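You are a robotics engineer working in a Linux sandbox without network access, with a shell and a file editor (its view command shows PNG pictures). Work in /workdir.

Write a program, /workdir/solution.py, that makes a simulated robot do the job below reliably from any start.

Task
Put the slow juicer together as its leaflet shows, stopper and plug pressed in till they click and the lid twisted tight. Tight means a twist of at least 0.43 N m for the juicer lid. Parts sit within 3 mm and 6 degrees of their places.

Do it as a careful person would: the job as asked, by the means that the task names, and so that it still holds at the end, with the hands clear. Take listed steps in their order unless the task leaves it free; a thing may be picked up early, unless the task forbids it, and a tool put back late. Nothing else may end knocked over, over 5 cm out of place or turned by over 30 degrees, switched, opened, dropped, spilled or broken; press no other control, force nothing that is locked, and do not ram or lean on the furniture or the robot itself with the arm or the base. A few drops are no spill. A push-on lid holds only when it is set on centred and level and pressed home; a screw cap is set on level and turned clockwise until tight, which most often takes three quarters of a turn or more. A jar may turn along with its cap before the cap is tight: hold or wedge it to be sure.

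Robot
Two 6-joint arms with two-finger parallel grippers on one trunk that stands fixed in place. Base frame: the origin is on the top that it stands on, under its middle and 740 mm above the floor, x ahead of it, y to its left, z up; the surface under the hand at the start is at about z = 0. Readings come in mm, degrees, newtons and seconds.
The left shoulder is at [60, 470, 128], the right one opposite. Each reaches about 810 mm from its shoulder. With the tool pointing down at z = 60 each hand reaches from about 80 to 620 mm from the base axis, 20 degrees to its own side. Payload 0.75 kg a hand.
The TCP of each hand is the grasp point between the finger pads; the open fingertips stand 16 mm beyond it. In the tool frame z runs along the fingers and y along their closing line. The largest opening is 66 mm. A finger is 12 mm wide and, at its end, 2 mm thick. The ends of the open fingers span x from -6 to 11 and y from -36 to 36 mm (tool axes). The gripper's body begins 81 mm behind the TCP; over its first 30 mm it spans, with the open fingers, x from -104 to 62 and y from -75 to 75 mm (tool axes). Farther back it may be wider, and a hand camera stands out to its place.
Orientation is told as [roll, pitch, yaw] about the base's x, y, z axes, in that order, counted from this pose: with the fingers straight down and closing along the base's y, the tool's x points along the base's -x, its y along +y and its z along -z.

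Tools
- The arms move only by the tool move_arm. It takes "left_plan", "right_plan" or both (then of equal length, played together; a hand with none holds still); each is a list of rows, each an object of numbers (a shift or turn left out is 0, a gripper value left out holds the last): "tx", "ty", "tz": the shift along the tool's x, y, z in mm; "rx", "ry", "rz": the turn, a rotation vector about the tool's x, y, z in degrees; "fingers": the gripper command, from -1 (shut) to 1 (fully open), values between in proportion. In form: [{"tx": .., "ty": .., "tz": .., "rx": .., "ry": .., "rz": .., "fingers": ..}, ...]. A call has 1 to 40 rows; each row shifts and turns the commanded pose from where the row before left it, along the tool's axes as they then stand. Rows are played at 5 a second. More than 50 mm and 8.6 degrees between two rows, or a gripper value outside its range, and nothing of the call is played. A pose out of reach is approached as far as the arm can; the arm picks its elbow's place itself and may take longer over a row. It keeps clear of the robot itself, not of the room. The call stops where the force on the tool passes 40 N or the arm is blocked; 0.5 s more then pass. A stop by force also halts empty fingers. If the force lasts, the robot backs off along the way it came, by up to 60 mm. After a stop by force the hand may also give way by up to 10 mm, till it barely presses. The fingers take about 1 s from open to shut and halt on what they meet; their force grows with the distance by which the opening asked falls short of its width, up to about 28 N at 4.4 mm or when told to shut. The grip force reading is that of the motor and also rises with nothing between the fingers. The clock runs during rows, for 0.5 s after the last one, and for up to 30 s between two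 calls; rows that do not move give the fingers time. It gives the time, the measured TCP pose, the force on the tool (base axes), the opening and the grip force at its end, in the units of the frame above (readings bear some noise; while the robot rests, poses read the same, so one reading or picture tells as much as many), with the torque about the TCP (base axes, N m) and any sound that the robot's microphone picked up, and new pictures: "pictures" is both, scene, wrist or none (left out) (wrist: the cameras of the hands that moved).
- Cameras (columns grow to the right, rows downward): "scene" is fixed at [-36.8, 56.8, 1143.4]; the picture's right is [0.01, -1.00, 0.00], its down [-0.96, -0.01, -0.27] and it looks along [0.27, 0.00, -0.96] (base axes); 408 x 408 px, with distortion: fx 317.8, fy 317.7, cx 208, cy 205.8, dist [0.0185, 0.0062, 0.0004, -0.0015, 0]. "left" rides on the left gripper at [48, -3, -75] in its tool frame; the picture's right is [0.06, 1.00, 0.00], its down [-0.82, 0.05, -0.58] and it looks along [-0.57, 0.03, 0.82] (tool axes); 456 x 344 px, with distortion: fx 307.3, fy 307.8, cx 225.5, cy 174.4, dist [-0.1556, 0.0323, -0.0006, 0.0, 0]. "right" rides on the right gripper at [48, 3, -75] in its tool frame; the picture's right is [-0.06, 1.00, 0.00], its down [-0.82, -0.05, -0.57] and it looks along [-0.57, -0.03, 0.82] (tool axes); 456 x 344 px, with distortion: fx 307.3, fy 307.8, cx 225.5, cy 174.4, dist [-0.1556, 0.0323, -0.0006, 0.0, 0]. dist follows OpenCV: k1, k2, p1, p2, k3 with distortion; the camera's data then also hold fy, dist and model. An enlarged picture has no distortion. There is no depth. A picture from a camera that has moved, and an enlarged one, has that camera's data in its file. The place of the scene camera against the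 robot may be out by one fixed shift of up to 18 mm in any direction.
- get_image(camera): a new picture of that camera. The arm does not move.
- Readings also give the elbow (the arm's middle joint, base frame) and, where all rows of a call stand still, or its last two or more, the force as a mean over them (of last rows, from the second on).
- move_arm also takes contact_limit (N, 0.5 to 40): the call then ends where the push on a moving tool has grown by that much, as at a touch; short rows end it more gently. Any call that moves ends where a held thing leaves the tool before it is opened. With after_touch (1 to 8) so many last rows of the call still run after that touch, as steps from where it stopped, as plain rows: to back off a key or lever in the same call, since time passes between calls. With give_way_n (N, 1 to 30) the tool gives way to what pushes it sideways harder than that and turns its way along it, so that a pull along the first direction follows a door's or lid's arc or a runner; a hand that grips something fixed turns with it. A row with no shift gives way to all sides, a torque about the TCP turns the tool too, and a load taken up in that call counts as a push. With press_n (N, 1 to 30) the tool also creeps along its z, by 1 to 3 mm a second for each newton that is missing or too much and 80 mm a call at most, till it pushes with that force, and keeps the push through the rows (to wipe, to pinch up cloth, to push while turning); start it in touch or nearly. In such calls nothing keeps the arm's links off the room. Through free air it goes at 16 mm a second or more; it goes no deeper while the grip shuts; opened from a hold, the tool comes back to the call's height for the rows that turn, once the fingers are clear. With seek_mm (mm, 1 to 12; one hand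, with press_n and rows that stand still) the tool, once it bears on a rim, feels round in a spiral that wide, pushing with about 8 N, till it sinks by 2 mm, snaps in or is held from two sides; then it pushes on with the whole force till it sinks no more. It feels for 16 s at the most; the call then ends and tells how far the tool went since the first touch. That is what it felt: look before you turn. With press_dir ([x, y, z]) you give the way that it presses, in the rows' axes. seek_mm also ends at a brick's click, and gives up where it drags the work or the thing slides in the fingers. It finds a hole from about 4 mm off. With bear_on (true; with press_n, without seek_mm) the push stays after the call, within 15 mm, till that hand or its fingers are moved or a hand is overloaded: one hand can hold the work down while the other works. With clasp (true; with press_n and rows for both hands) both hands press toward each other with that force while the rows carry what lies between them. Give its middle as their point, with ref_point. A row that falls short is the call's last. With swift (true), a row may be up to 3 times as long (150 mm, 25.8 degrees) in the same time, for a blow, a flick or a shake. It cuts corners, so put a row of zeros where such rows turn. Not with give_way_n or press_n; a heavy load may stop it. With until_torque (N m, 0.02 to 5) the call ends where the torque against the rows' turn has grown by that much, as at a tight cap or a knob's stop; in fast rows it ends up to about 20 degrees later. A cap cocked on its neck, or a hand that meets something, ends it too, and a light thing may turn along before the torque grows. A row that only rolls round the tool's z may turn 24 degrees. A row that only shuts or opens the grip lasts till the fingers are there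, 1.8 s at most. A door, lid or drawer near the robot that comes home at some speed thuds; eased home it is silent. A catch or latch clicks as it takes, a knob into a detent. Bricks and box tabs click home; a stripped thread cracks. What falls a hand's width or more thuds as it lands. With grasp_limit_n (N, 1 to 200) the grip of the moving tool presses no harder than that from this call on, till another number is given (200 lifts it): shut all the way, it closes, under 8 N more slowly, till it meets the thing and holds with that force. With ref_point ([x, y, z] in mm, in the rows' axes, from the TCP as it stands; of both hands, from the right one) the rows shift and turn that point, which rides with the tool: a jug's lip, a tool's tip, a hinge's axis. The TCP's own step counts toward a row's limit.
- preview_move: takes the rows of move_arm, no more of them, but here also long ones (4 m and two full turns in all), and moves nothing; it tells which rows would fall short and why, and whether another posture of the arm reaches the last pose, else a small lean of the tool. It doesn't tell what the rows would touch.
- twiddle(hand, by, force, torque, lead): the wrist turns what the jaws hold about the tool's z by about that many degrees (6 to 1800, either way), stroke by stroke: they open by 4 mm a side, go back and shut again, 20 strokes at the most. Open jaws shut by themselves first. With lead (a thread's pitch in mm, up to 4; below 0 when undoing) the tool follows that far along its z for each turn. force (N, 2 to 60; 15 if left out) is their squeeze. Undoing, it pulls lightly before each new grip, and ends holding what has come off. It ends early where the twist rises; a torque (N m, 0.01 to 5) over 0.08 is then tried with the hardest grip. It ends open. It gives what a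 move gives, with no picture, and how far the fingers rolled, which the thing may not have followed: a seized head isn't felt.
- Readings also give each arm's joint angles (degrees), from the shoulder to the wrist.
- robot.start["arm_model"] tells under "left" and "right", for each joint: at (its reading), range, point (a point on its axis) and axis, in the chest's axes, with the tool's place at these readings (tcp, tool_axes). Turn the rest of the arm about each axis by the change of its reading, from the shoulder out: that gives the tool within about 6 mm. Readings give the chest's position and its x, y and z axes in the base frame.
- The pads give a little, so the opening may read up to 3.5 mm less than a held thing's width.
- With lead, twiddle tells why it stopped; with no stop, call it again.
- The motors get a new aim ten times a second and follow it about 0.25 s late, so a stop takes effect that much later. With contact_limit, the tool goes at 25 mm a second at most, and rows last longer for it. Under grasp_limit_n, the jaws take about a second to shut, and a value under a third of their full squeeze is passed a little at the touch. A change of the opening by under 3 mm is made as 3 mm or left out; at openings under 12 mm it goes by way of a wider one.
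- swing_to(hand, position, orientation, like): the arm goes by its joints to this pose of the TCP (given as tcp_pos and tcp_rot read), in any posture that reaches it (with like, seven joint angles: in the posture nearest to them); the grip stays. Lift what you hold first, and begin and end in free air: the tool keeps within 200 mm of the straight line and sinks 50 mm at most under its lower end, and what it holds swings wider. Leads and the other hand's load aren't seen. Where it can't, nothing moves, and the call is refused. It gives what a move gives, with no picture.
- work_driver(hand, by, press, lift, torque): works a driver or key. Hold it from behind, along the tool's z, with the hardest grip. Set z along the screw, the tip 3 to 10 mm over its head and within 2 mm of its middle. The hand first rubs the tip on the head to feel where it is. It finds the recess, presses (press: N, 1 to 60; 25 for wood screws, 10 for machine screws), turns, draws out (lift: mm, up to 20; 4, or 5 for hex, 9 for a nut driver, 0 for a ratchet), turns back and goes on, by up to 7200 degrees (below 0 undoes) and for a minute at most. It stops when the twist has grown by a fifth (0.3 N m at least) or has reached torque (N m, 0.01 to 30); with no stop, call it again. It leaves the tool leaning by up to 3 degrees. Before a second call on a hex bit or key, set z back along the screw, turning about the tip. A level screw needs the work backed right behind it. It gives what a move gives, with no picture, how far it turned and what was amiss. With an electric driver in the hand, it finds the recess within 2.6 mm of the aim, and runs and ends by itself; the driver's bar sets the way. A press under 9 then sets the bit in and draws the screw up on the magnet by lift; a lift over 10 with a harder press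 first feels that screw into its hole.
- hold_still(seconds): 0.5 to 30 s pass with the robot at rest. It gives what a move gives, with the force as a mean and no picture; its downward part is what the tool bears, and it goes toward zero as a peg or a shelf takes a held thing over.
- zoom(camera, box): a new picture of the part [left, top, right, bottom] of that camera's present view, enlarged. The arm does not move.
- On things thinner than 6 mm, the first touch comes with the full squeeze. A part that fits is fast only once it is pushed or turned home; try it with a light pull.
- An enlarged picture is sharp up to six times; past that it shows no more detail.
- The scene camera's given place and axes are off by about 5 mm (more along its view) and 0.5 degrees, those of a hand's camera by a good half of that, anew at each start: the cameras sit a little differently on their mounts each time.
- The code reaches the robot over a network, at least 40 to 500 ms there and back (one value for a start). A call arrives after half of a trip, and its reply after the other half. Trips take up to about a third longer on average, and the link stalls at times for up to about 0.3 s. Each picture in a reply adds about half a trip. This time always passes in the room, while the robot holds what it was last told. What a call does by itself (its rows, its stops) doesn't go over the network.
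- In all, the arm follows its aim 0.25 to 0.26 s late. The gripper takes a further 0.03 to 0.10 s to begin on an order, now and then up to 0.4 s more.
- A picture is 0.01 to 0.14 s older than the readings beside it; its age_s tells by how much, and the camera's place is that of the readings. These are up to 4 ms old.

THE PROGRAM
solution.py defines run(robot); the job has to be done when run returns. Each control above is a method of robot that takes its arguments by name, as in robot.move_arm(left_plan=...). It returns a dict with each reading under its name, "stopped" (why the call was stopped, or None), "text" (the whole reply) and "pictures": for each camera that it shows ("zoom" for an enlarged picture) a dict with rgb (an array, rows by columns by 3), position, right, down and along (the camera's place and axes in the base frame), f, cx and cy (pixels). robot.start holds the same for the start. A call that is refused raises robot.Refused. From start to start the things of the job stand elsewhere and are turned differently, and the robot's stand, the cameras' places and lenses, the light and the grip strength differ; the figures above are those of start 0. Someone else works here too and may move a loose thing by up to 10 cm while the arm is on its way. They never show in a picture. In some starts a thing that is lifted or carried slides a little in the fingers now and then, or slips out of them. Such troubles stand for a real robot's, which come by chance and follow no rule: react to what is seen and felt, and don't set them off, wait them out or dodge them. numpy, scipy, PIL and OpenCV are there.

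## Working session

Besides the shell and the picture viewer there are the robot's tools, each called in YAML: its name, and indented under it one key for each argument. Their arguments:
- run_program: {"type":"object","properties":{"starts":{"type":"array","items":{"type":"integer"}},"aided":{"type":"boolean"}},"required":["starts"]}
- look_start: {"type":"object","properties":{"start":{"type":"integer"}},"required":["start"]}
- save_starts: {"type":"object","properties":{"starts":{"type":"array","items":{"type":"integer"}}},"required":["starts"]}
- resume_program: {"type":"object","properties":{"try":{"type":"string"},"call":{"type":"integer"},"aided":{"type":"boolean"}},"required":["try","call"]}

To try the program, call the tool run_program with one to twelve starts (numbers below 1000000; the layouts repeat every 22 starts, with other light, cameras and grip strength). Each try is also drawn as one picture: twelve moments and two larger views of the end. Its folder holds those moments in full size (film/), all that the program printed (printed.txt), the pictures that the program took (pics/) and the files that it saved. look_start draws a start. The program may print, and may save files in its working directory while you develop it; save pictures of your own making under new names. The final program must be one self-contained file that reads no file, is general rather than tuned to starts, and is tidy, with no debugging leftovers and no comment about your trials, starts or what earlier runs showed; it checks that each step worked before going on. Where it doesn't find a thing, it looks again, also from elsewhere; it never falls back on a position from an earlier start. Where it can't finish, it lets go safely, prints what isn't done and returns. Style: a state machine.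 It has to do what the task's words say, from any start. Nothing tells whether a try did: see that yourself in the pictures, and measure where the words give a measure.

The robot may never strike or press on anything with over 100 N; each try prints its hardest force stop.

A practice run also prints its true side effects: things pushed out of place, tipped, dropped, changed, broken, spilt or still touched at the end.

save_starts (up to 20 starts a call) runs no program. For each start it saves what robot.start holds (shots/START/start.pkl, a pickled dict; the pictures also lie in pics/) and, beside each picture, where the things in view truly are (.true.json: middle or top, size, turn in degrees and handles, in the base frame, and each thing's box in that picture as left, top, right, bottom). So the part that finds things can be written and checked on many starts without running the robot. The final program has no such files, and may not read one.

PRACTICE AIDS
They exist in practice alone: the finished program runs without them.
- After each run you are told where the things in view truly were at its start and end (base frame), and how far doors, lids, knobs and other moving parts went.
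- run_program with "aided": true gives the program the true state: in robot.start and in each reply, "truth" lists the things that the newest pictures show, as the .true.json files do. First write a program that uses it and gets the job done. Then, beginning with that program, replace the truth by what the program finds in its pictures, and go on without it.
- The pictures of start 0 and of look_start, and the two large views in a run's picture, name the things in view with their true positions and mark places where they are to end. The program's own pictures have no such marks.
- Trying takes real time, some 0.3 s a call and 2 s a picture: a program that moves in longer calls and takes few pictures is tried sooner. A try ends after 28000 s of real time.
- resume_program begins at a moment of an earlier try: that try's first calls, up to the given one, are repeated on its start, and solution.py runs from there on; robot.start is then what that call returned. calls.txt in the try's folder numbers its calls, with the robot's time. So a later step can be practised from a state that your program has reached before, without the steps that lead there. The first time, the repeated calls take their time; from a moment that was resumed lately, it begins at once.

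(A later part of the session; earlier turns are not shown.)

```bash
cd /workdir && cat src/h_job.py
```

```text
# ---------------------------------------------------------------- the job

CALIBRATION_VIEWS = ((0, 0, 0, 260), (70, 15, 0, 250), (-70, 15, 0, 250), (150, 35, 0, 240), (0, 10, 25, 220),
                     (0, 10, -25, 220), (-150, 45, 10, 240), (100, 30, -20, 200), (-100, 30, 20, 200), (0, -12, 0, 190))
PARKING = (60, 85, 20)          # how far out the idle arms are swung, in the order in which it is tried
TIGHT, TIGHTEST = 0.52, 0.66    # N m on the lid as the wrist reads it, friction allowed for: enough, and the aim
PATIENCE = 9                    # troubles with one part before the job is given up
HOPS = [(radius * math.cos(2.4 * k), radius * math.sin(2.4 * k), (0, 2, -2, 3.5, -3.5)[k % 5])
        for k, radius in enumerate(0.75 * np.sqrt(np.arange(12)))]


class Job:
    """The state machine. Each state is a method that returns the next one; Trouble leads to recover."""

    def __init__(self, robot):
        self.robot = robot
        self.arms = [Arm(robot, "right"), Arm(robot, "left")]
        self.room = Room()
        self.scene_error = np.eye(4)
        self.calibrated = False
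        self.move = None
        self.troubles = 0
        self.fastened = set()

    def run(self):
        state = self.survey
        while state:
            try:
                state = state()
            except (Trouble, self.robot.Refused) as trouble:
                print(f"{state.__name__}: {trouble}")
                self.troubles += 1
                state = self.recover if self.troubles < PATIENCE else self.give_up if self.troubles < PATIENCE + 3 else None
        for part in PARTS:
            if part.name not in self.room.seated:
                print(f"Not done: the {part.name} is not in its place.")

    @property
    def next_part(self):
        return next((part for part in PARTS if part.name not in self.room.seated), None)

    @property
    def missing(self):
        return [part.name for part in PARTS if part.name not in self.room.poses]

    # ---- ways

    def travel(self, arm, pose, opening=None):
        """Takes the hand, with what it holds, through free air to a pose."""
        goal = arm.reach(pose, -2)
        if goal is None:
            raise Trouble(f"the {arm.side} arm does not reach there")
        arm.synchronise()
        points = hand_points(max(arm.opening, opening or 0))
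        if self.move and self.move.holding and self.move.arm is arm:
            points = np.r_[points, apply(inverse(self.move.grasp), self.move.part.shape.points[::5])]
        arm.trim = np.zeros(6)
        arm.follow(self.room.route(arm, goal, points), opening)

    def park(self, but=None, swing=PARKING[0]):
        """Swings the arms out to the sides, where they hide nothing and are out of each other's way."""
        for arm in self.arms:
            pose = arm.shoulder @ spin(2, swing * arm.outward) @ shift(400, 0, 192) @ TOOL_DOWN
            if arm is not but and norm(arm.miss(pose, FINGERTIPS)) > 40:
                self.travel(arm, pose)

    def back_off(self, arm, opening):
        """Stops pushing, opens the fingers and draws them away."""
        arm.synchronise()
        here = arm.tool()
        arm.grip(opening)
        arm.slide(here @ shift(0, 0, -25), 5)
        arm.slide(here @ BACK, 10)

    def over_shaft(self, height):
        """The right arm takes over, upright over the shaft; returns its pose with the fingertips at this height."""
        arm = self.move.arm = self.arms[0]
        self.park(but=arm)
        base = self.room.poses["base"][:3, 3]
        return standing(*base + UP * (height + FINGERTIPS[2]), bearing(base - arm.shoulder[:3, 3])) @ TOOL_DOWN

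    # ---- looks

    def view(self, arms, point, turn, pitch, roll, distance):
        """Takes a hand's camera to about this view of a point; returns its arm, or None if none gets there."""
        arms = sorted(arms, key=lambda arm: norm(point - arm.shoulder[:3, 3]))
        for more, arm in itertools.product((0, 10, 20, 30), arms):
            pose = viewpoint(arm, point, turn, pitch + more, roll, distance)
            joints = arm.reach(pose, 3)
            if joints is not None and self.room.clearance(arm, [joints], hand_points(66)) > 35:
                self.park(but=arm)
                self.travel(arm, pose, 66)
                return arm
        return None

    def locate(self, picture, name, guess, spread):
        """The part's pose near the guess in a picture, or None if its edges and colour don't show there."""
        shape = SHAPES[name]
        found = fit([picture], shape, guess, spread, shift(*guess[:3, 3]), self.room.blockers(name))
        coloured = shape.clear or Finder(picture, self.room).colour(name, found.pose) > 0.12
        return found.pose if coloured and found.support > (0.36 if shape.clear else 0.52) else None

    def check_hold(self):
        """Finds how the part really sits in the fingers."""
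        move, arm, part = self.move, self.move.arm, self.move.part
        picture, tool = arm.look(), arm.tool()
        enough = 0.42 if part.shape.clear else 0.55
        for spread in ((1, 1, 2, 2.5, 2.5, 3.5), (5, 2, 6, 7, 12, 8), (5, 2, 6, 7, 30, 8)):
            squashes = [tool @ np.diag([1, share, 1, 1]) @ inverse(move.grasp) for share in part.squashes]
            found, guess = max(((fit([picture], part.shape, guess, spread, tool @ shift(0, 0, 12)), guess)
                                for guess in squashes), key=lambda pair: pair[0].merit)
            if found.support > enough or arm.empty:
                break
        if found.support < (enough if arm.empty else enough - 0.1):
            raise Trouble(f"the {part.name} doesn't show in the fingers")
        move.grasp = move.grasp @ inverse(tool) @ guess @ np.linalg.inv(found.pose) @ tool
        return picture

    def off_seat(self, part):
        """How far the part is beside and above its seat, and how much it is tilted."""
        off = inverse(self.room.seat(part)) @ self.room.poses[part.name]
        return norm(off[:2, 3]), off[2, 3], tilt(off)

    # ---- states: finding

    def survey(self):
        """The scene camera finds the base and the loose parts; where one is missing, the arms step aside."""
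        room = self.room
        for swing in np.roll(PARKING, -self.troubles):
            self.park(swing=swing)
            shot = overhead(self.robot)
            picture = Picture(shot, self.scene_error @ camera_pose(shot))
            picture.hidden[shot["rgb"].max(2) == 0] = 1
            for corners in bodies(self.arms[0]) + bodies(self.arms[1]):
                picture.hide(corners)
            finder = Finder(picture, room)
            if "base" not in room.poses and not self.find_base(finder):
                continue
            picture.hide(apply(room.leaflet, SHEET))
            self.follow_base(picture)
            for name, pose in list(room.poses.items()):
                if name not in ("base", *room.seated) and finder.in_view(name, pose):
                    score, room.poses[name] = finder.confirm(name, pose)
                    if score < Finder.SURE:
                        del room.poses[name]
            finder.find(self.missing, table_points(*TABLE, 4), toppled=self.calibrated)
            if not self.missing or self.move and self.missing == [self.move.part.name] and self.near_juicer():
                break
        if "base" not in room.poses:
            raise Trouble("the scene camera doesn't find the base")
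        return self.choose if self.calibrated else self.calibrate

    def near_juicer(self):
        return norm((self.move.last_seen - self.room.poses["base"][:3, 3])[:2]) < 180

    def find_base(self, finder):
        """Finds the base, whose size also tells the scene camera's height, and the leaflet behind it."""
        score, pose = finder.candidates("base", [np.eye(4)], table_points((150, -350), (600, 250), 4))[0]
        if score < 0.55:
            return False
        pose = pose @ spin(2, 180 * (pose[1, 0] > 0))
        pose = fit([finder.picture], SHAPES["base"], pose, (5, 5, 12, 0, 0, 1)).pose
        self.scene_error = shift(0, 0, -pose[2, 3])
        finder.picture.pose = self.scene_error @ finder.picture.pose
        self.room.poses["base"] = self.scene_error @ pose
        leaflet = finder.leaflet()
        if leaflet is not None:
            self.room.leaflet = leaflet
        return True

    def follow_base(self, picture):
        """If the base has been moved, notes where it and the parts on it are now."""
        room, base = self.room, self.room.poses["base"]
        found = fit([picture], SHAPES["base"], base, (40, 40, 0, 0, 0, 6), blockers=room.blockers("base"))
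        way = unscrew(inverse(base) @ found.pose)
        if found.support > 0.55 and (norm(way[:2]) > 2 or abs(way[5]) > 1.2):
            print("survey: the base has been moved")
            room.shift(found.pose @ inverse(base), ("base", *room.seated))
            self.calibrated = self.move is not None

    def calibrate(self):
        """Each hand's camera sees the base from several sides, which tells the errors of its arm."""
        room, base_shape = self.room, SHAPES["base"]
        for arm, spread in zip(self.arms, ((15, 15, 1), (0.1, 0.1, 0.02))):
            start, sightings = room.poses["base"], []
            for view in CALIBRATION_VIEWS:
                base = room.poses["base"]
                if not self.view([arm], apply(base, (0, 0, 90)), *view):
                    continue
                picture, blockers = arm.look(), room.blockers("base")
                doubt = np.array([18, 18, 8, 2.5, 2.5, 3]) * (1 if len(sightings) < 3 else 0.4)
                found = fit([picture], base_shape, base, doubt, base @ shift(0, 0, 100), blockers, 5)
                found = fit([picture], base_shape, found.pose, (3, 3, 3, 1, 1, 1), blockers=blockers)
                if found.support > 0.55:
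                    sightings.append(sighting(arm.joints, picture, found))
                    change = adjust(arm, start, spread, sightings) @ inverse(base)
                    room.shift(change, list(room.poses))
                    room.leaflet, self.scene_error = change @ room.leaflet, change @ self.scene_error
            if len(sightings) < 5:
                raise Trouble(f"the {arm.side} hand's camera doesn't find the base")
        self.calibrated = True
        return self.survey

    def search(self):
        """The hands' cameras look for a part that the scene camera doesn't find: at its seat, then all round."""
        room, part = self.room, self.next_part
        seat, base = room.seat(part), room.poses["base"]
        for turn in (0, 90):
            arm = self.view(self.arms, seat[:3, 3] + part.shape.height / 2 * UP, turn, 0, 0, 210)
            picture = arm and arm.look()
            for height in (0, part.drop + part.entry / 2, part.drop + part.entry) if arm else ():
                pose = self.locate(picture, part.name, shift(0, 0, height) @ seat, (6, 6, 7, 9, 9, 3))
                if pose is not None:
                    room.poses[part.name] = pose
                    return self.choose
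        for x, y in ((0, 0), (-150, -130), (150, -130), (-150, 130), (150, 130), (330, 0), (-330, 0), (330, 200)):
            arm = self.view(self.arms, apply(base, (x, y, 0)), 0, 0, 0, 400)
            if arm:
                Finder(arm.look(), room).find([part.name], room.resting_spots(), toppled=True)
            if part.name in room.poses:
                return self.choose
        raise Trouble(f"the {part.name} is nowhere to be seen")

    # ---- states: carrying

    def choose(self):
        part = self.next_part
        if part is None:
            self.park()
            return None
        if part.name not in self.room.poses:
            return self.search
        move = plan(self.room, self.arms, part)
        if move is None:
            del self.room.poses[part.name]
            raise Trouble(f"no arm can take the {part.name}")
        self.move = move
        move.touch_up = part.name in STANDING_FREE and "drum" in self.room.seated and self.off_seat(part)[0] < 10
        return self.approach

    def approach(self):
        """Takes the hand near the part and has a close look at it."""
        move, arm, part = self.move, self.move.arm, self.move.part
        self.park(but=arm)
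        self.travel(arm, move.source @ move.grasp @ BACK, part.opening)
        move.source = self.room.poses[part.name] = self.look_at_source()
        return self.judge() or self.grasp

    def look_at_source(self):
        """Where the hand's camera now sees the part that is to be taken."""
        move, part = self.move, self.move.part
        toppled = tilt(move.source) > 45
        on_table = move.source[2, 3] < 5 and not toppled
        spread = (7, 7, 1.5, 0.5, 0.5, 3 * part.shape.keyed) if on_table else (3, 3, 2, 3, 3, 2 + 6 * toppled)
        pose = self.locate(move.arm.look(), part.name, move.source, spread)
        if pose is None:
            del self.room.poses[part.name]
            raise Trouble(f"the {part.name} is not where it was")
        return levelled(pose) if on_table else pose

    def grasp(self):
        move, arm, part = self.move, self.move.arm, self.move.part
        pose = move.source @ move.grasp
        clear = apply(move.source, part.shape.points)[:, 2].max() - apply(pose, FINGERTIPS)[2] + 5
        before = pose
        if part.offset and tilt(move.source) > 45:
            before = shift(*move.source[:3, 2] * (part.shape.height - part.tips + 6)) @ pose
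        arm.slide(shift(0, 0, clear + 14) @ before)
        arm.line_up(before, FINGERTIPS, clear, 1.5)
        if norm((self.look_at_source() - move.source)[:2, 3]) > 4:
            raise Trouble(f"the {part.name} has moved")
        if arm.sink(before, FINGERTIPS, 5) > 4:
            raise Trouble(f"the fingers meet something above the {part.name}")
        if before is not pose:
            arm.correct(pose)
        arm.settle(pose, FINGERTIPS, 1.2)
        arm.grip(0, part.squeeze)
        move.grasp, move.holding = inverse(move.source) @ arm.tool(), True
        del self.room.poses[part.name]
        arm.rise(10 if move.touch_up else 30)
        return self.carry

    def carry(self):
        move, arm, part = self.move, self.move.arm, self.move.part
        self.check_hold()
        if not move.touch_up:
            cost, move.target = best_turn(self.room, arm, part, move.target, move.grasp, move.entry + 22)
            if cost == np.inf:
                return self.put_aside
            if move.to_seat and part.name in BUNGS:
                self.find_socket()
            else:
                self.travel(arm, move.tool(move.entry + 22))
                self.check_hold()
        arm.sounds = ""
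        return self.lower

    def find_socket(self):
        """The drum has some play on the base, so the camera looks past the held bung to see where its socket is."""
        room, move, arm, part = self.room, self.move, self.move.arm, self.move.part
        pose = move.tool()
        pose[:3, 3] = apply(room.poses["drum"], (part.x, 0, Drum.SOCKET)) - pose[:3, :3] @ (10, 0, 76)
        self.travel(arm, pose)
        picture = self.check_hold()
        picture.hide(apply(room.poses["drum"] @ shift(-1.1 * part.x), box_points((-38, -25, 0), (38, 25, 45))))
        found = fit([picture], SHAPES["spouts"], room.poses["drum"], (1.2, 1.2, 0.2, 0.1, 0.1, 1.2),
                    blockers=room.blockers("drum") + [(part.shape, arm.tool() @ inverse(move.grasp))])
        if found.support > 0.4 and found.seen > 0.15:
            room.poses["drum"] = found.pose
        move.target[:2, 3] = room.seat(part)[:2, 3]
        arm.slide(move.tool(move.entry + 38))
        arm.slide(move.tool(move.entry + 18))

    def lower(self):
        """Lowers the part gently; where it comes to rest on an edge, lifts it and tries a little to the side."""
        move, arm, part = self.move, self.move.arm, self.move.part
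        height = move.entry
        for x, y, turn in HOPS[:None if move.to_seat and not move.touch_up else 1]:
            place = shift(x, y) @ move.target @ spin(2, turn * part.shape.keyed)
            on_shaft = part.name == "auger" and move.to_seat
            height = arm.come_down(place @ move.grasp, move.foot, height + 3, 0.4, near=18 if on_shaft else 3)
            if on_shaft and 3 < height < 18:
                height = self.turn_in()
            if height < (6 if part.name in PUSH_FITS else 3) or not move.to_seat or move.touch_up:
                return self.release
            arm.rise(16)
            self.check_hold()
        move.setbacks += 1
        raise Trouble(f"the {part.name} stays {height:.0f} mm above its place")

    def turn_in(self):
        """Turns the auger to and fro under a light push till its socket takes the six-sided shaft."""
        move, arm = self.move, self.move.arm
        start = move.height()
        for turn in [0] + [6] * 6 + [-6] * 12:
            move.target = move.target @ spin(2, turn)
            arm.bear_down(move.tool(), move.foot, 6)
            if move.height() < start - 4:
                arm.bear_down(move.tool(), move.foot, 0)
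                return arm.sink(move.tool(), move.foot, near=3)
        return move.height()

    def release(self):
        """Lets go; a push fit is first pushed as far as the grip bears."""
        move, arm, part = self.move, self.move.arm, self.move.part
        if move.to_seat and part.name in BUNGS:
            self.press_till(self.clicked, (10, 14))
        if move.to_seat and part.name == "seal":
            arm.grip(0)
            self.press_till(lambda: move.height() < -10, (10, 14, 18, 20))
        move.holding = False
        self.room.poses[part.name] = shift(0, 0, -part.drop * move.to_seat) @ move.target
        self.back_off(arm, part.opening)
        if part.name in BUNGS and self.clicked():
            self.fastened.add(part.name)
        return self.verify if move.to_seat else self.choose

    def put_aside(self):
        """Sets a part that is held badly down on a free spot of the table."""
        move, arm, part = self.move, self.move.arm, self.move.part
        for spot in free_spots(self.room, part, move.last_seen):
            cost, move.target = best_turn(self.room, arm, part, spot, move.grasp, 45)
            if cost < 15:
                break
        else:
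            raise Trouble(f"there is no room to set the {part.name} down")
        move.to_seat = False
        self.travel(arm, move.tool(45))
        arm.come_down(move.tool(), move.foot, 27, 2.0)
        move.holding = False
        self.back_off(arm, part.opening)
        raise Trouble(f"the {part.name} has to be taken anew")

    # ---- states: fastening

    def clicked(self):
        return "snap" in self.move.arm.sounds

    def press_till(self, home, forces):
        """Presses harder and harder till a test says that the part is home; returns the test's last word."""
        for force in forces:
            if home():
                break
            self.move.arm.press(force)
        return home()

    def click(self):
        """Presses a bung that hasn't clicked yet home with the shut fingertips."""
        arm, part = self.move.arm, self.move.part
        pose = arm.tool()
        corner = FINGERTIPS + (np.clip(-60 * pose[2, 0], -5, 5), 0, 0)
        top = np.r_[self.room.poses[part.name][:2, 3], self.room.seat(part)[2, 3] + part.shape.height]
        pose = shift(*top - apply(pose, corner) - 2 * UP) @ pose
        arm.slide(shift(0, 0, 26) @ pose, opening=0)
        arm.come_down(pose, corner, 11, 0.8)
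        self.press_till(self.clicked, (10, 14, 18, 22, 26, 30, 30))
        self.back_off(arm, 0)
        if not self.clicked():
            raise Trouble(f"the {part.name} doesn't click")
        self.fastened.add(part.name)
        return self.verify

    def push_seal(self):
        """The fingertips straddle the shaft and push the seal down to the drum's floor."""
        part = self.move.part
        pose = self.over_shaft(part.z + part.shape.height - 2) @ shift(-FINGERTIPS[0])
        arm = self.move.arm
        self.travel(arm, shift(0, 0, 45) @ pose, 18)
        arm.come_down(pose, FINGERTIPS, 27, 0.5)
        home = self.press_till(lambda: arm.miss(pose, FINGERTIPS)[2] > -3.6, (12, 16, 20, 23, 26, 28, 30, 30))
        self.back_off(arm, 30)
        if not home:
            raise Trouble("the seal doesn't go down the shaft")
        self.room.poses["seal"] = self.room.seat(part)
        self.fastened.add("seal")
        return self.verify

    def tighten(self):
        """Takes the lid by its chute and turns it clockwise, stroke by stroke, till the wrist reads that it is tight."""
        pose = self.over_shaft(self.move.part.z + 52)
        arm, axis, most = self.move.arm, (0, 0, FINGERTIPS[2]), 0.0
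        beside_chute = pose @ shift(55, 0, -55)
        self.travel(arm, beside_chute, 66)
        arm.slide(shift(0, 0, 16) @ pose, 8)
        arm.come_down(pose, axis, 5, 1.0)
        straight = arm.aim[5]
        for stroke in range(5):
            arm.roll(-150 - arm.aim[5])
            arm.settle(pose, axis)
            arm.grip(0)
            turned, slipped, torque, peak = 0, 0, 0.0, 0.0
            while peak < TIGHTEST and slipped < 4 and turned < 290:
                step = 3 if max(most, peak) > 0.25 else 12
                turned, torque = turned + step, arm.roll(step)
                slipped, peak = (slipped + 1) * (peak > max(torque, 0.25)), max(peak, torque)
            most = max(most, peak)
            arm.roll(-2 * torque)
            arm.grip(66)
            if most >= max(TIGHT, TIGHTEST - 0.05 * stroke):
                break
        arm.roll(straight - arm.aim[5])
        arm.slide(beside_chute, 8)
        if most < TIGHT:
            raise Trouble(f"the lid takes only {most:.2f} N m")
        self.fastened.add("lid")
        return self.verify

    # ---- states: checking

    def judge(self):
        """The state that follows for a part seen at its seat; None if it has to be taken and put in anew."""
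        part = self.move.part
        beside, above, slant = self.off_seat(part)
        fasten = {"stopper": self.click, "plug": self.click, "seal": self.push_seal, "lid": self.tighten}.get(part.name)
        if part.name in self.fastened:
            return self.accept if beside < 5 and abs(above) < 5 else None
        if fasten:
            return fasten if beside < 3.5 and -4 < above < part.drop + 5 and slant < 8 - 4 * (part.name == "lid") else None
        play = 3.5 if part.name not in STANDING_FREE else 3.0 if self.move.touch_up else 2.0 + 0.4 * self.troubles
        return self.accept if beside < play and abs(above) < 4.5 and slant < 4 else None

    def verify(self):
        """Looks at the part that the hand has just let go."""
        room, part = self.room, self.move.part
        loose = part.drop if part.name == "seal" and part.name not in self.fastened else 0
        guess = shift(0, 0, loose / 2) @ room.poses.pop(part.name)
        pose = self.locate(self.move.arm.look(), part.name, guess, (2, 2, 2.5 + loose / 3, 2, 2, 1.5 * part.shape.keyed))
        if pose is None:
            raise Trouble(f"the {part.name} doesn't show in its place")
        room.poses[part.name] = pose
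        state = self.judge()
        if state:
            return state
        self.fastened.discard(part.name)
        complaint = "the {} is {:.1f} mm beside and {:.1f} mm above its place, tilted by {:.0f} degrees"
        if self.troubles:
            raise Trouble(complaint.format(part.name, *self.off_seat(part)))
        print("verify:", complaint.format(part.name, *self.off_seat(part)))
        self.troubles += 1
        return self.choose

    def accept(self):
        """Counts the part as seated. The sieve is light, so it is looked at again after the presses beside it."""
        room, part = self.room, self.move.part
        seat = room.seat(part)
        if part.name in STANDING_FREE:
            seat[:2, 3] = room.poses[part.name][:2, 3]
        room.poses[part.name] = seat
        room.seated.add(part.name)
        room.seated -= {"plug": {"sieve"}, "pusher": {"sieve", "pulp cup"}}.get(part.name, set())
        self.troubles = 0
        return self.choose

    # ---- states: when something has gone wrong

    def recover(self):
        """Goes on with a part that is still in the fingers; else clears the hand and looks at everything again."""
        move = self.move
        for arm in self.arms:
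            arm.synchronise()
        if move and move.holding and not move.arm.empty:
            move.setbacks += 1
            if not move.touch_up:
                over_seat = norm(move.arm.miss(move.tool(), move.foot)[:2]) < 15
                move.arm.rise(float(np.clip((move.entry + 22 - move.height()) * over_seat, 10, 90)))
                return self.carry if move.setbacks < 3 else self.put_aside
            return self.release
        if move:
            move.last_seen, move.holding = apply(move.arm.tool(), move.foot), False
            if self.room.clearance(move.arm, [move.arm.joints], hand_points(66)) < 25 or move.arm.opening < 10:
                move.arm.grip(max(move.part.opening, move.arm.opening))
                move.arm.rise(40)
        return self.survey

    def give_up(self):
        """Sets down what is held and clears the hands."""
        for arm in self.arms:
            arm.synchronise()
        if self.move and self.move.holding and not self.move.arm.empty:
            return self.put_aside
        self.park()
        return None


def run(robot):
    Job(robot).run()
```

```bash
cd /workdir && cat src/d_arm.py src/e_room.py
```

```text
# ---------------------------------------------------------------- arms

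class Trouble(Exception):
    """A step did not work; the state machine decides what follows."""


JOINT_AXES = (2, 1, 1, 2, 1, 2)
LINKS = (shift(), shift(), shift(60, 0, 300), shift(0, 0, 300), shift(), shift())
HAND = 199.7
LOWEST = np.array([-170, -98, 21, -100, 14, -168.0])
HIGHEST = np.array([170, 65, 168, 100, 122, 168.0])
STIFFNESS = np.radians([43, 265, 227, 10.4, 37, 10.4]) * 1000    # N mm per degree
FINGERTIPS = np.array([2.5, 0.0, 16.0])
ROW_KEYS = ("tx", "ty", "tz", "rx", "ry", "rz")


def chain(joints):
    """The frames of the six joints and of the tool, from the shoulder."""
    frames = [np.eye(4)]
    for link, axis, angle in zip(LINKS, JOINT_AXES, joints):
        frames.append(frames[-1] @ link @ spin(axis, angle))
    return frames[1:] + [frames[-1] @ shift(0, 0, HAND)]


def solve(pose):
    """The elbow-up joint angles for a tool pose from the shoulder; a pose too far away stretches the arm."""
    x, y, z = pose[:3, 3] - HAND * pose[:3, 2]
    reach, upper = math.hypot(x, y), math.hypot(60, 300)
    span = max(math.hypot(reach, z), 10.0)
    fold = math.acos(min(1.0, (upper ** 2 + span ** 2 - 300 ** 2) / (2 * upper * span)))
    rise = math.atan2(reach, z) - fold
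    forearm = math.degrees(math.atan2(reach - upper * math.sin(rise), z - upper * math.cos(rise)))
    waist, shoulder = bearing((x, y)), math.degrees(rise - math.atan2(60, 300))
    wrist = (spin(2, waist) @ spin(1, forearm)).T @ pose
    return np.array([waist, shoulder, forearm - shoulder, bearing(wrist[:2, 2]), tilt(wrist),
                     bearing((-wrist[2, 0], wrist[2, 1]))])


class Arm:
    """One arm: its calibrated kinematics, and moves that allow for the sag and friction of its joints."""

    def __init__(self, robot, side):
        self.robot, self.side = robot, side
        self.outward = 1 if side == "left" else -1
        self.shoulder = shift(60, 470 * self.outward, 128)
        self.sounds = ""
        self.calibrate(np.zeros(18))
        self.note(robot.start)
        self.mount = inverse(self.reading) @ camera_pose(robot.start["pictures"][side])
        self.lose_track()

    def calibrate(self, errors):
        """Takes the errors of the six joints, of the arm's stand and of the camera's mount."""
        self.errors = np.array(errors)
        self.stand = self.shoulder @ screw(errors[6:12])
        self.mount_error = screw(errors[12:])

    def note(self, reply):
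        turn = Rotation.from_euler("xyz", reply[f"{self.side}_tcp_rot"], degrees=True).as_rotvec(degrees=True)
        self.reading = screw(np.r_[reply[f"{self.side}_tcp_pos"], turn]) @ TOOL_DOWN
        self.joints = solve(inverse(self.shoulder) @ self.reading)
        self.opening = reply[f"{self.side}_opening"]
        self.sounds += str(reply.get("heard") or "")
        self.reply = reply

    @property
    def empty(self):
        return self.opening < 0.8

    def frames(self, joints):
        return [self.stand @ frame for frame in chain(joints + self.errors[:6])]

    def tool(self, joints=None):
        return self.stand @ chain((self.joints if joints is None else joints) + self.errors[:6])[-1]

    def camera(self, joints=None):
        return self.tool(joints) @ self.mount @ self.mount_error

    def reach(self, pose, spare=0.0):
        """The joint readings at which the tool truly has this pose, or None."""
        joints = solve(inverse(self.stand) @ pose) - self.errors[:6]
        return joints if ((joints > LOWEST + spare) & (joints < HIGHEST - spare)).all() else None

    def look(self):
        shot = self.robot.get_image(camera=self.side)["pictures"][self.side]
        return Picture(shot, self.camera(), [(Fingers(self.opening), self.tool())])

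    @staticmethod
    def trailing(joints):
        """How far each joint rests from its command through weight, and through friction against its motion."""
        reach = norm(chain(joints)[3][:2, 3])
        return (np.array([0, 0.65 - 0.0036 * reach, -0.1, 0, 0, 0]),
                np.array([0.13, 0.45 + 0.0014 * reach, 0.45, 0.1, 0.2, 0.1]))

    def order(self, joints):
        """The pose to command so that the joints come to rest at these readings."""
        sag, friction = self.trailing(joints)
        return self.shoulder @ chain(joints + sag + friction * self.slack + self.trim)[-1]

    def pushing(self, point):
        """The force with which the shoulder, beyond its friction, pushes down at a point that rides with the tool."""
        lead = self.aim + self.trim - self.joints + self.trailing(self.aim)[1] * (self.slack - 1)
        return lead[1] * STIFFNESS[1] / norm((apply(self.tool(), point) - self.stand[:3, 3])[:2])

    def lose_track(self):
        self.aim, self.slack, self.trim = self.joints, np.zeros(6), np.zeros(6)
        self.command, self.exact = self.reading, False

    def synchronise(self):
        """Makes the commanded pose known again, if a call has changed it by itself."""
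        if self.exact:
            return
        self.lose_track()
        pose = self.order(self.aim)
        turn = Rotation.from_matrix((pose @ TOOL_DOWN)[:3, :3]).as_euler("xyz", degrees=True)
        self.note(self.robot.swing_to(hand=self.side, position=pose[:3, 3].tolist(), orientation=turn.tolist(),
                                      like=list(self.reply[f"{self.side}_joint angles"])))
        self.command, self.exact = pose, True

    def play(self, rows, **options):
        for first in range(0, len(rows), 40):
            self.note(self.robot.move_arm(**{f"{self.side}_plan": rows[first:first + 40]}, **options))
            astray = first + 40 >= len(rows) and self.exact and norm((self.reading - self.command)[:3, 3]) > 45
            if self.reply["stopped"] or "short by" in self.reply["text"] or astray:
                self.lose_track()
                raise Trouble(f"the {self.side} arm {self.reply['stopped'] or 'falls short'}")

    def rows(self, path, stride=48.0):
        """One row or more for each of these joint readings."""
        rows = []
        for joints in path:
            self.slack = np.clip(self.slack + (joints - self.aim) / (0.06, 0.5, 0.2, 0.2, 0.2, 0.2), -1, 1)
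            self.aim, first, last = joints, self.command, self.order(joints)
            step = unscrew(inverse(first) @ last)
            count = 1 + int(max(norm(step[:3]) / stride, norm(step[3:]) / 8.3))
            for k in range(count):
                pose = between(first, last, (k + 1) / count)
                rows.append(dict(zip(ROW_KEYS, unscrew(inverse(self.command) @ pose).tolist())))
                self.command = pose
        return rows

    def follow(self, path, opening=None):
        rows = self.rows(path) + [{}]
        if opening is not None:
            rows[0]["fingers"] = opening / 33 - 1
        self.play(rows)

    def slide(self, pose, step=12.0, opening=None):
        """Moves straight to a pose, in rows of so many mm."""
        if self.reach(pose, -4) is None:
            raise Trouble(f"the {self.side} arm does not reach there")
        first = self.tool(self.aim)
        way = unscrew(inverse(first) @ pose)
        count = 1 + int(max(norm(way[:3]), 4 * norm(way[3:])) / step)
        self.follow([solve(inverse(self.stand) @ between(first, pose, (k + 1) / count)) - self.errors[:6]
                     for k in range(count)], opening)

    def correct(self, pose):
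        """Slides to a pose from where the tool really is, so that the joints' trailing so far is made up for."""
        self.trim += self.aim - self.joints
        self.aim = self.joints
        self.slide(pose, 4)

    def miss(self, pose, point):
        """The way from a point that rides with the tool to its place at this pose."""
        return apply(pose, point) - apply(self.tool(), point)

    def nudge(self, point, miss):
        """Adds a small level correction by the waist and wrist, whose friction is least."""
        share = np.array([1, 0, 0, 0.5, 1, 0])
        rates = np.array([self.miss(self.tool(self.joints + step), point) for step in np.diag(share)])[:, :2]
        step = 0.8 * share * (rates @ np.linalg.solve(rates.T @ rates + 0.3 * np.eye(2), miss[:2]))
        self.slack = np.clip(self.slack + step / (0.08, 1, 1, 0.3, 0.3, 1), -1, 1)
        self.trim += step

    def settle(self, pose, point, tolerance=0.5):
        """Brings a point that rides with the tool straight over or under its place at this pose."""
        for _ in range(7):
            if norm(self.miss(pose, point)[:2]) < tolerance:
                break
            self.nudge(point, self.miss(pose, point))
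            self.follow([self.aim])

    def sink(self, pose, point, stride=3.5, near=0.0):
        """Lowers the tool to a pose in short steps and returns the height left.

        It ends early where the tool bears on something, or merely stalls if it is that near.
        """
        steered, stalled = np.zeros(2), 0.0
        for _ in range(40):
            miss = self.miss(pose, point)
            if miss[2] > -0.7:
                break
            wanted = steered + miss[:2]
            wanted *= 5 / max(5.0, norm(wanted))
            self.nudge(point, wanted - steered)
            steered, step = wanted, min(stride, max(1.5, 0.3 - miss[2]))
            self.slide(shift(0, 0, (apply(self.tool(self.aim), point) - apply(pose, point))[2] - step) @ pose, 2.5)
            stalled = stalled + step if self.miss(pose, point)[2] - miss[2] < 0.4 * step else 0.0
            if self.pushing(point) > 6 and stalled or stalled > (4 if -miss[2] < near else 10):
                break
        return -self.miss(pose, point)[2]

    def line_up(self, pose, point, clear, tolerance):
        """Comes from at least 11 mm higher to a clear height straight above a pose."""
        self.correct(shift(0, 0, clear + 7) @ pose)
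        self.sink(shift(0, 0, clear) @ pose, point)
        self.settle(pose, point, tolerance)

    def come_down(self, pose, point, clear, tolerance, near=0.0):
        self.line_up(pose, point, clear, tolerance)
        return self.sink(pose, point, near=near)

    def rise(self, height):
        self.aim, self.trim = self.joints, np.zeros(6)
        self.slide(shift(0, 0, height) @ self.tool(), 5)

    def bear_down(self, pose, point, force):
        """Holds the tool over a pose at its present height, and pushes straight down at a point that rides with it."""
        pose = shift(0, 0, -self.miss(pose, point)[2]) @ pose
        aim = self.reach(pose, -4)
        if aim is None:
            raise Trouble(f"the {self.side} arm does not reach there")
        self.trim = np.array([frame[:3, axis] @ np.cross(apply(pose, point) - frame[:3, 3], -force * UP)
                              for frame, axis in zip(self.frames(aim), JOINT_AXES)]) / STIFFNESS
        self.aim, self.slack = aim, np.clip(self.trim / 0.2, -1, 1)
        self.play(self.rows([aim], 5) + [{}, {}])

    def press(self, force):
        """Lets the arm's own control push straight down with this force for a while."""
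        down = self.tool()[:3, :3].T @ -UP
        self.note(self.robot.move_arm(**{f"{self.side}_plan": [{}] * 12}, press_n=force, press_dir=down.tolist()))
        self.lose_track()

    def roll(self, angle):
        """Turns the last joint; returns the torque against a clockwise turn, seen from above."""
        count = 1 + int(abs(angle) / 8)
        self.follow([self.aim + (0, 0, 0, 0, 0, angle * (k + 1) / count) for k in range(count)])
        return self.reply[f"{self.side}_wrist_torque"][2]

    def grip(self, opening, force=200):
        """Sets the fingers to an opening, or shuts them with a limited force."""
        self.play([{"fingers": opening / 33 - 1}, {}], grasp_limit_n=force)

# ---------------------------------------------------------------- room

def box_points(low, high, spacing=20):
    axes = [np.linspace(a, b, 2 + int((b - a) / spacing)) for a, b in zip(low, high)]
    return np.stack(np.meshgrid(*axes), -1).reshape(-1, 3)


def table_points(low, high, step):
    return np.array([(x, y, 0.0) for x in np.arange(low[0], high[0], step) for y in np.arange(low[1], high[1], step)])


HAND_BODY = np.concatenate([box_points((-36, -83, -106), (36, 83, -66), 25), box_points((42, -26, -98), (70, 26, -66)),
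                            box_points((-110, -28, -141), (-40, 28, -79), 25)])
FINGER = np.array([(2.5 + side * (6 + 0.3 * depth), thick, 16 - depth) for side in (-1, 0, 1) for depth, thick in
                   ((0, 2), (8, 5), (16, 8), (24, 13), (31, 17), (43, 22), (56, 26), (70, 26))])
SHEET = np.array([(x, y, z) for x, z in ((-97, 0), (40, 270), (100, 0)) for y in (-205, 205)], float)


def hand_points(opening):
    finger = FINGER + (0, opening / 2, 0)
    return np.concatenate([finger, finger * (1, -1, 1), HAND_BODY])


def bodies(arm):
    """The corners of an arm's links and hand."""
    _, shoulder, elbow, wrist, _, _, tool = arm.frames(arm.joints)
    joints = [frame[:3, 3] for frame in (shoulder, elbow, wrist, tool @ shift(0, 0, -100))]
    cube = box_points((-35,) * 3, (35,) * 3, 100)
    return [np.r_[a + cube, b + cube] for a, b in zip(joints, joints[1:])] + [apply(tool, hand_points(arm.opening))]


class Room:
    """What stands where, and how near the arms come to it."""

    def __init__(self):
        self.poses, self.seated = {}, set()
        self.leaflet = shift(2000)

    def seat(self, part):
        return self.poses[part.parent] @ shift(part.x, 0, part.z)

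    def shift(self, change, names):
        self.poses.update({name: change @ self.poses[name] for name in names})

    def resting_spots(self):
        """Where a part that has fallen may lie: on the table, and on the level faces of the juicer."""
        spots, square = [table_points(*TABLE, 4)], table_points((-180, -72), (180, 72), 3)
        radius = norm(square)
        faces = [(Base.TRAY, radius > 67), (Base.DECK + Drum.FLOOR * ("drum" in self.seated), radius < 54)]
        spots += [apply(self.poses["base"], square[inside] + height * UP) for height, inside in faces]
        return np.concatenate(spots)

    def blockers(self, but=None):
        return [(SHAPES[name], pose) for name, pose in self.poses.items() if name != but]

    def gaps(self, points, but=None, table=True, fixtures=True):
        """How far each point is from the leaflet, the table, the robot's stands, what lies beyond them, and the parts."""
        sheet = apply(inverse(self.leaflet), points)
        gaps = np.maximum(box_gap(sheet, (-97, -205, 0), (100, 205, 270)),
                          0.44 * (sheet[:, 2] - 12) - 0.9 * (sheet[:, 0] + 97))
        if table:
            gaps = np.minimum(gaps, points[:, 2] + 6)
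        if fixtures:
            stands = np.c_[points[:, 0] - 60, np.abs(points[:, 1]) - 470, points[:, 2]]
            gaps = np.minimum.reduce([
                gaps, cylinder_gap(points, 47, 0, 85), box_gap(points, (-300, -32, 0), (22, 32, 900)),
                cylinder_gap(stands, 100, 0, 15), cylinder_gap(stands, 68, 0, 150),
                box_gap(points, (150, 440, 0), (900, 1200, 40)), box_gap(points, (0, -1200, 0), (900, -600, 60)),
                box_gap(points, (350, -1200, 0), (900, -720, 270))])
        for name, pose in self.poses.items():
            shape = SHAPES[name]
            near = norm(points - pose[:3, 3]) < shape.bound + shape.height / 2 + 70
            if name != but and near.any():
                gaps[near] = np.minimum(gaps[near], shape.gap(apply(inverse(pose), points[near]), name in self.seated))
        return gaps

    def clearance(self, arm, path, points, but=None):
        """The least gap along a path of joint readings, of the arm's links and of points that ride with the tool."""
        spots, radii = [], []
        for joints in path:
            _, _, elbow, wrist, _, _, tool = arm.frames(joints)
            spots += [apply(tool, points), np.linspace(elbow[:3, 3], wrist[:3, 3], 7),
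                      apply(tool, [(0, 0, -130), (0, 0, -165)])]
            radii += [np.zeros(len(points)), np.full(9, 42.0)]
        return float((self.gaps(np.concatenate(spots), but) - np.concatenate(radii)).min())

    def route(self, arm, goal, points):
        """Up, over and down to the goal's joint readings, no higher and no more roundabout than it takes."""
        pairs = sorted(itertools.product(self.risers(arm, arm.aim, points), self.risers(arm, goal, points)),
                       key=lambda pair: len(pair[0][0]) + len(pair[1][0]))
        random = np.random.default_rng(len(self.seated))
        ways = [(pair, np.zeros(6)) for pair in pairs]
        ways += [(pairs[random.integers(len(pairs))], random.normal(size=6) * (0, 10, 15, 15, 15, 50))
                 for _ in range(200)]
        best, best_score = None, -np.inf
        for ((up, up_gap), (down, down_gap)), detour in ways:
            if best_score >= (14 if detour.any() else 28):
                break
            count = 2 + int(max(norm(arm.tool(up[-1])[:3, 3] - arm.tool(down[-1])[:3, 3]) / 24,
                                (np.abs(up[-1] - down[-1]) + 2 * np.abs(detour)).max() / 5))
            shares = np.linspace(0, 1, count + 1)
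            shares = (shares + shares ** 2 * (3 - 2 * shares))[:, None] / 2
            over = list(np.clip(up[-1] + (down[-1] - up[-1]) * shares + detour * np.sin(np.pi * shares),
                                np.minimum(LOWEST, np.minimum(up[-1], down[-1])), HIGHEST + 2))
            if min(up_gap, down_gap) > best_score + 1:
                score = min(self.clearance(arm, over, points), up_gap, down_gap, 28.0)
                if score > best_score + 1 or score == 28:
                    best, best_score = up[1:] + over + down[::-1][1:], score
        if best_score < 5:
            raise Trouble(f"the {arm.side} arm has no free way")
        return best

    def risers(self, arm, joints, points):
        """Ways up from these joint readings, of growing height, each with its clearance."""
        pose, path, ways, gap = arm.tool(joints), [joints], [], np.inf
        spare = max(0.0, 28 - self.clearance(arm, path, points))
        for rise in range(0, 280, 20):
            if rise:
                higher = arm.reach(shift(0, 0, 20) @ pose)
                stretched = higher is None or higher[2] < min(32, path[-1][2])
                path = path + [path[-1] - (0, 2.5, 0, 0, 0, 0) if stretched else higher]
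                pose = arm.tool(path[-1])
                gap = min(gap, self.clearance(arm, path[-1:], points) + spare)
            if rise in (0, 40, 80, 140, 200, 260):
                ways.append((path, gap))
        return ways
```

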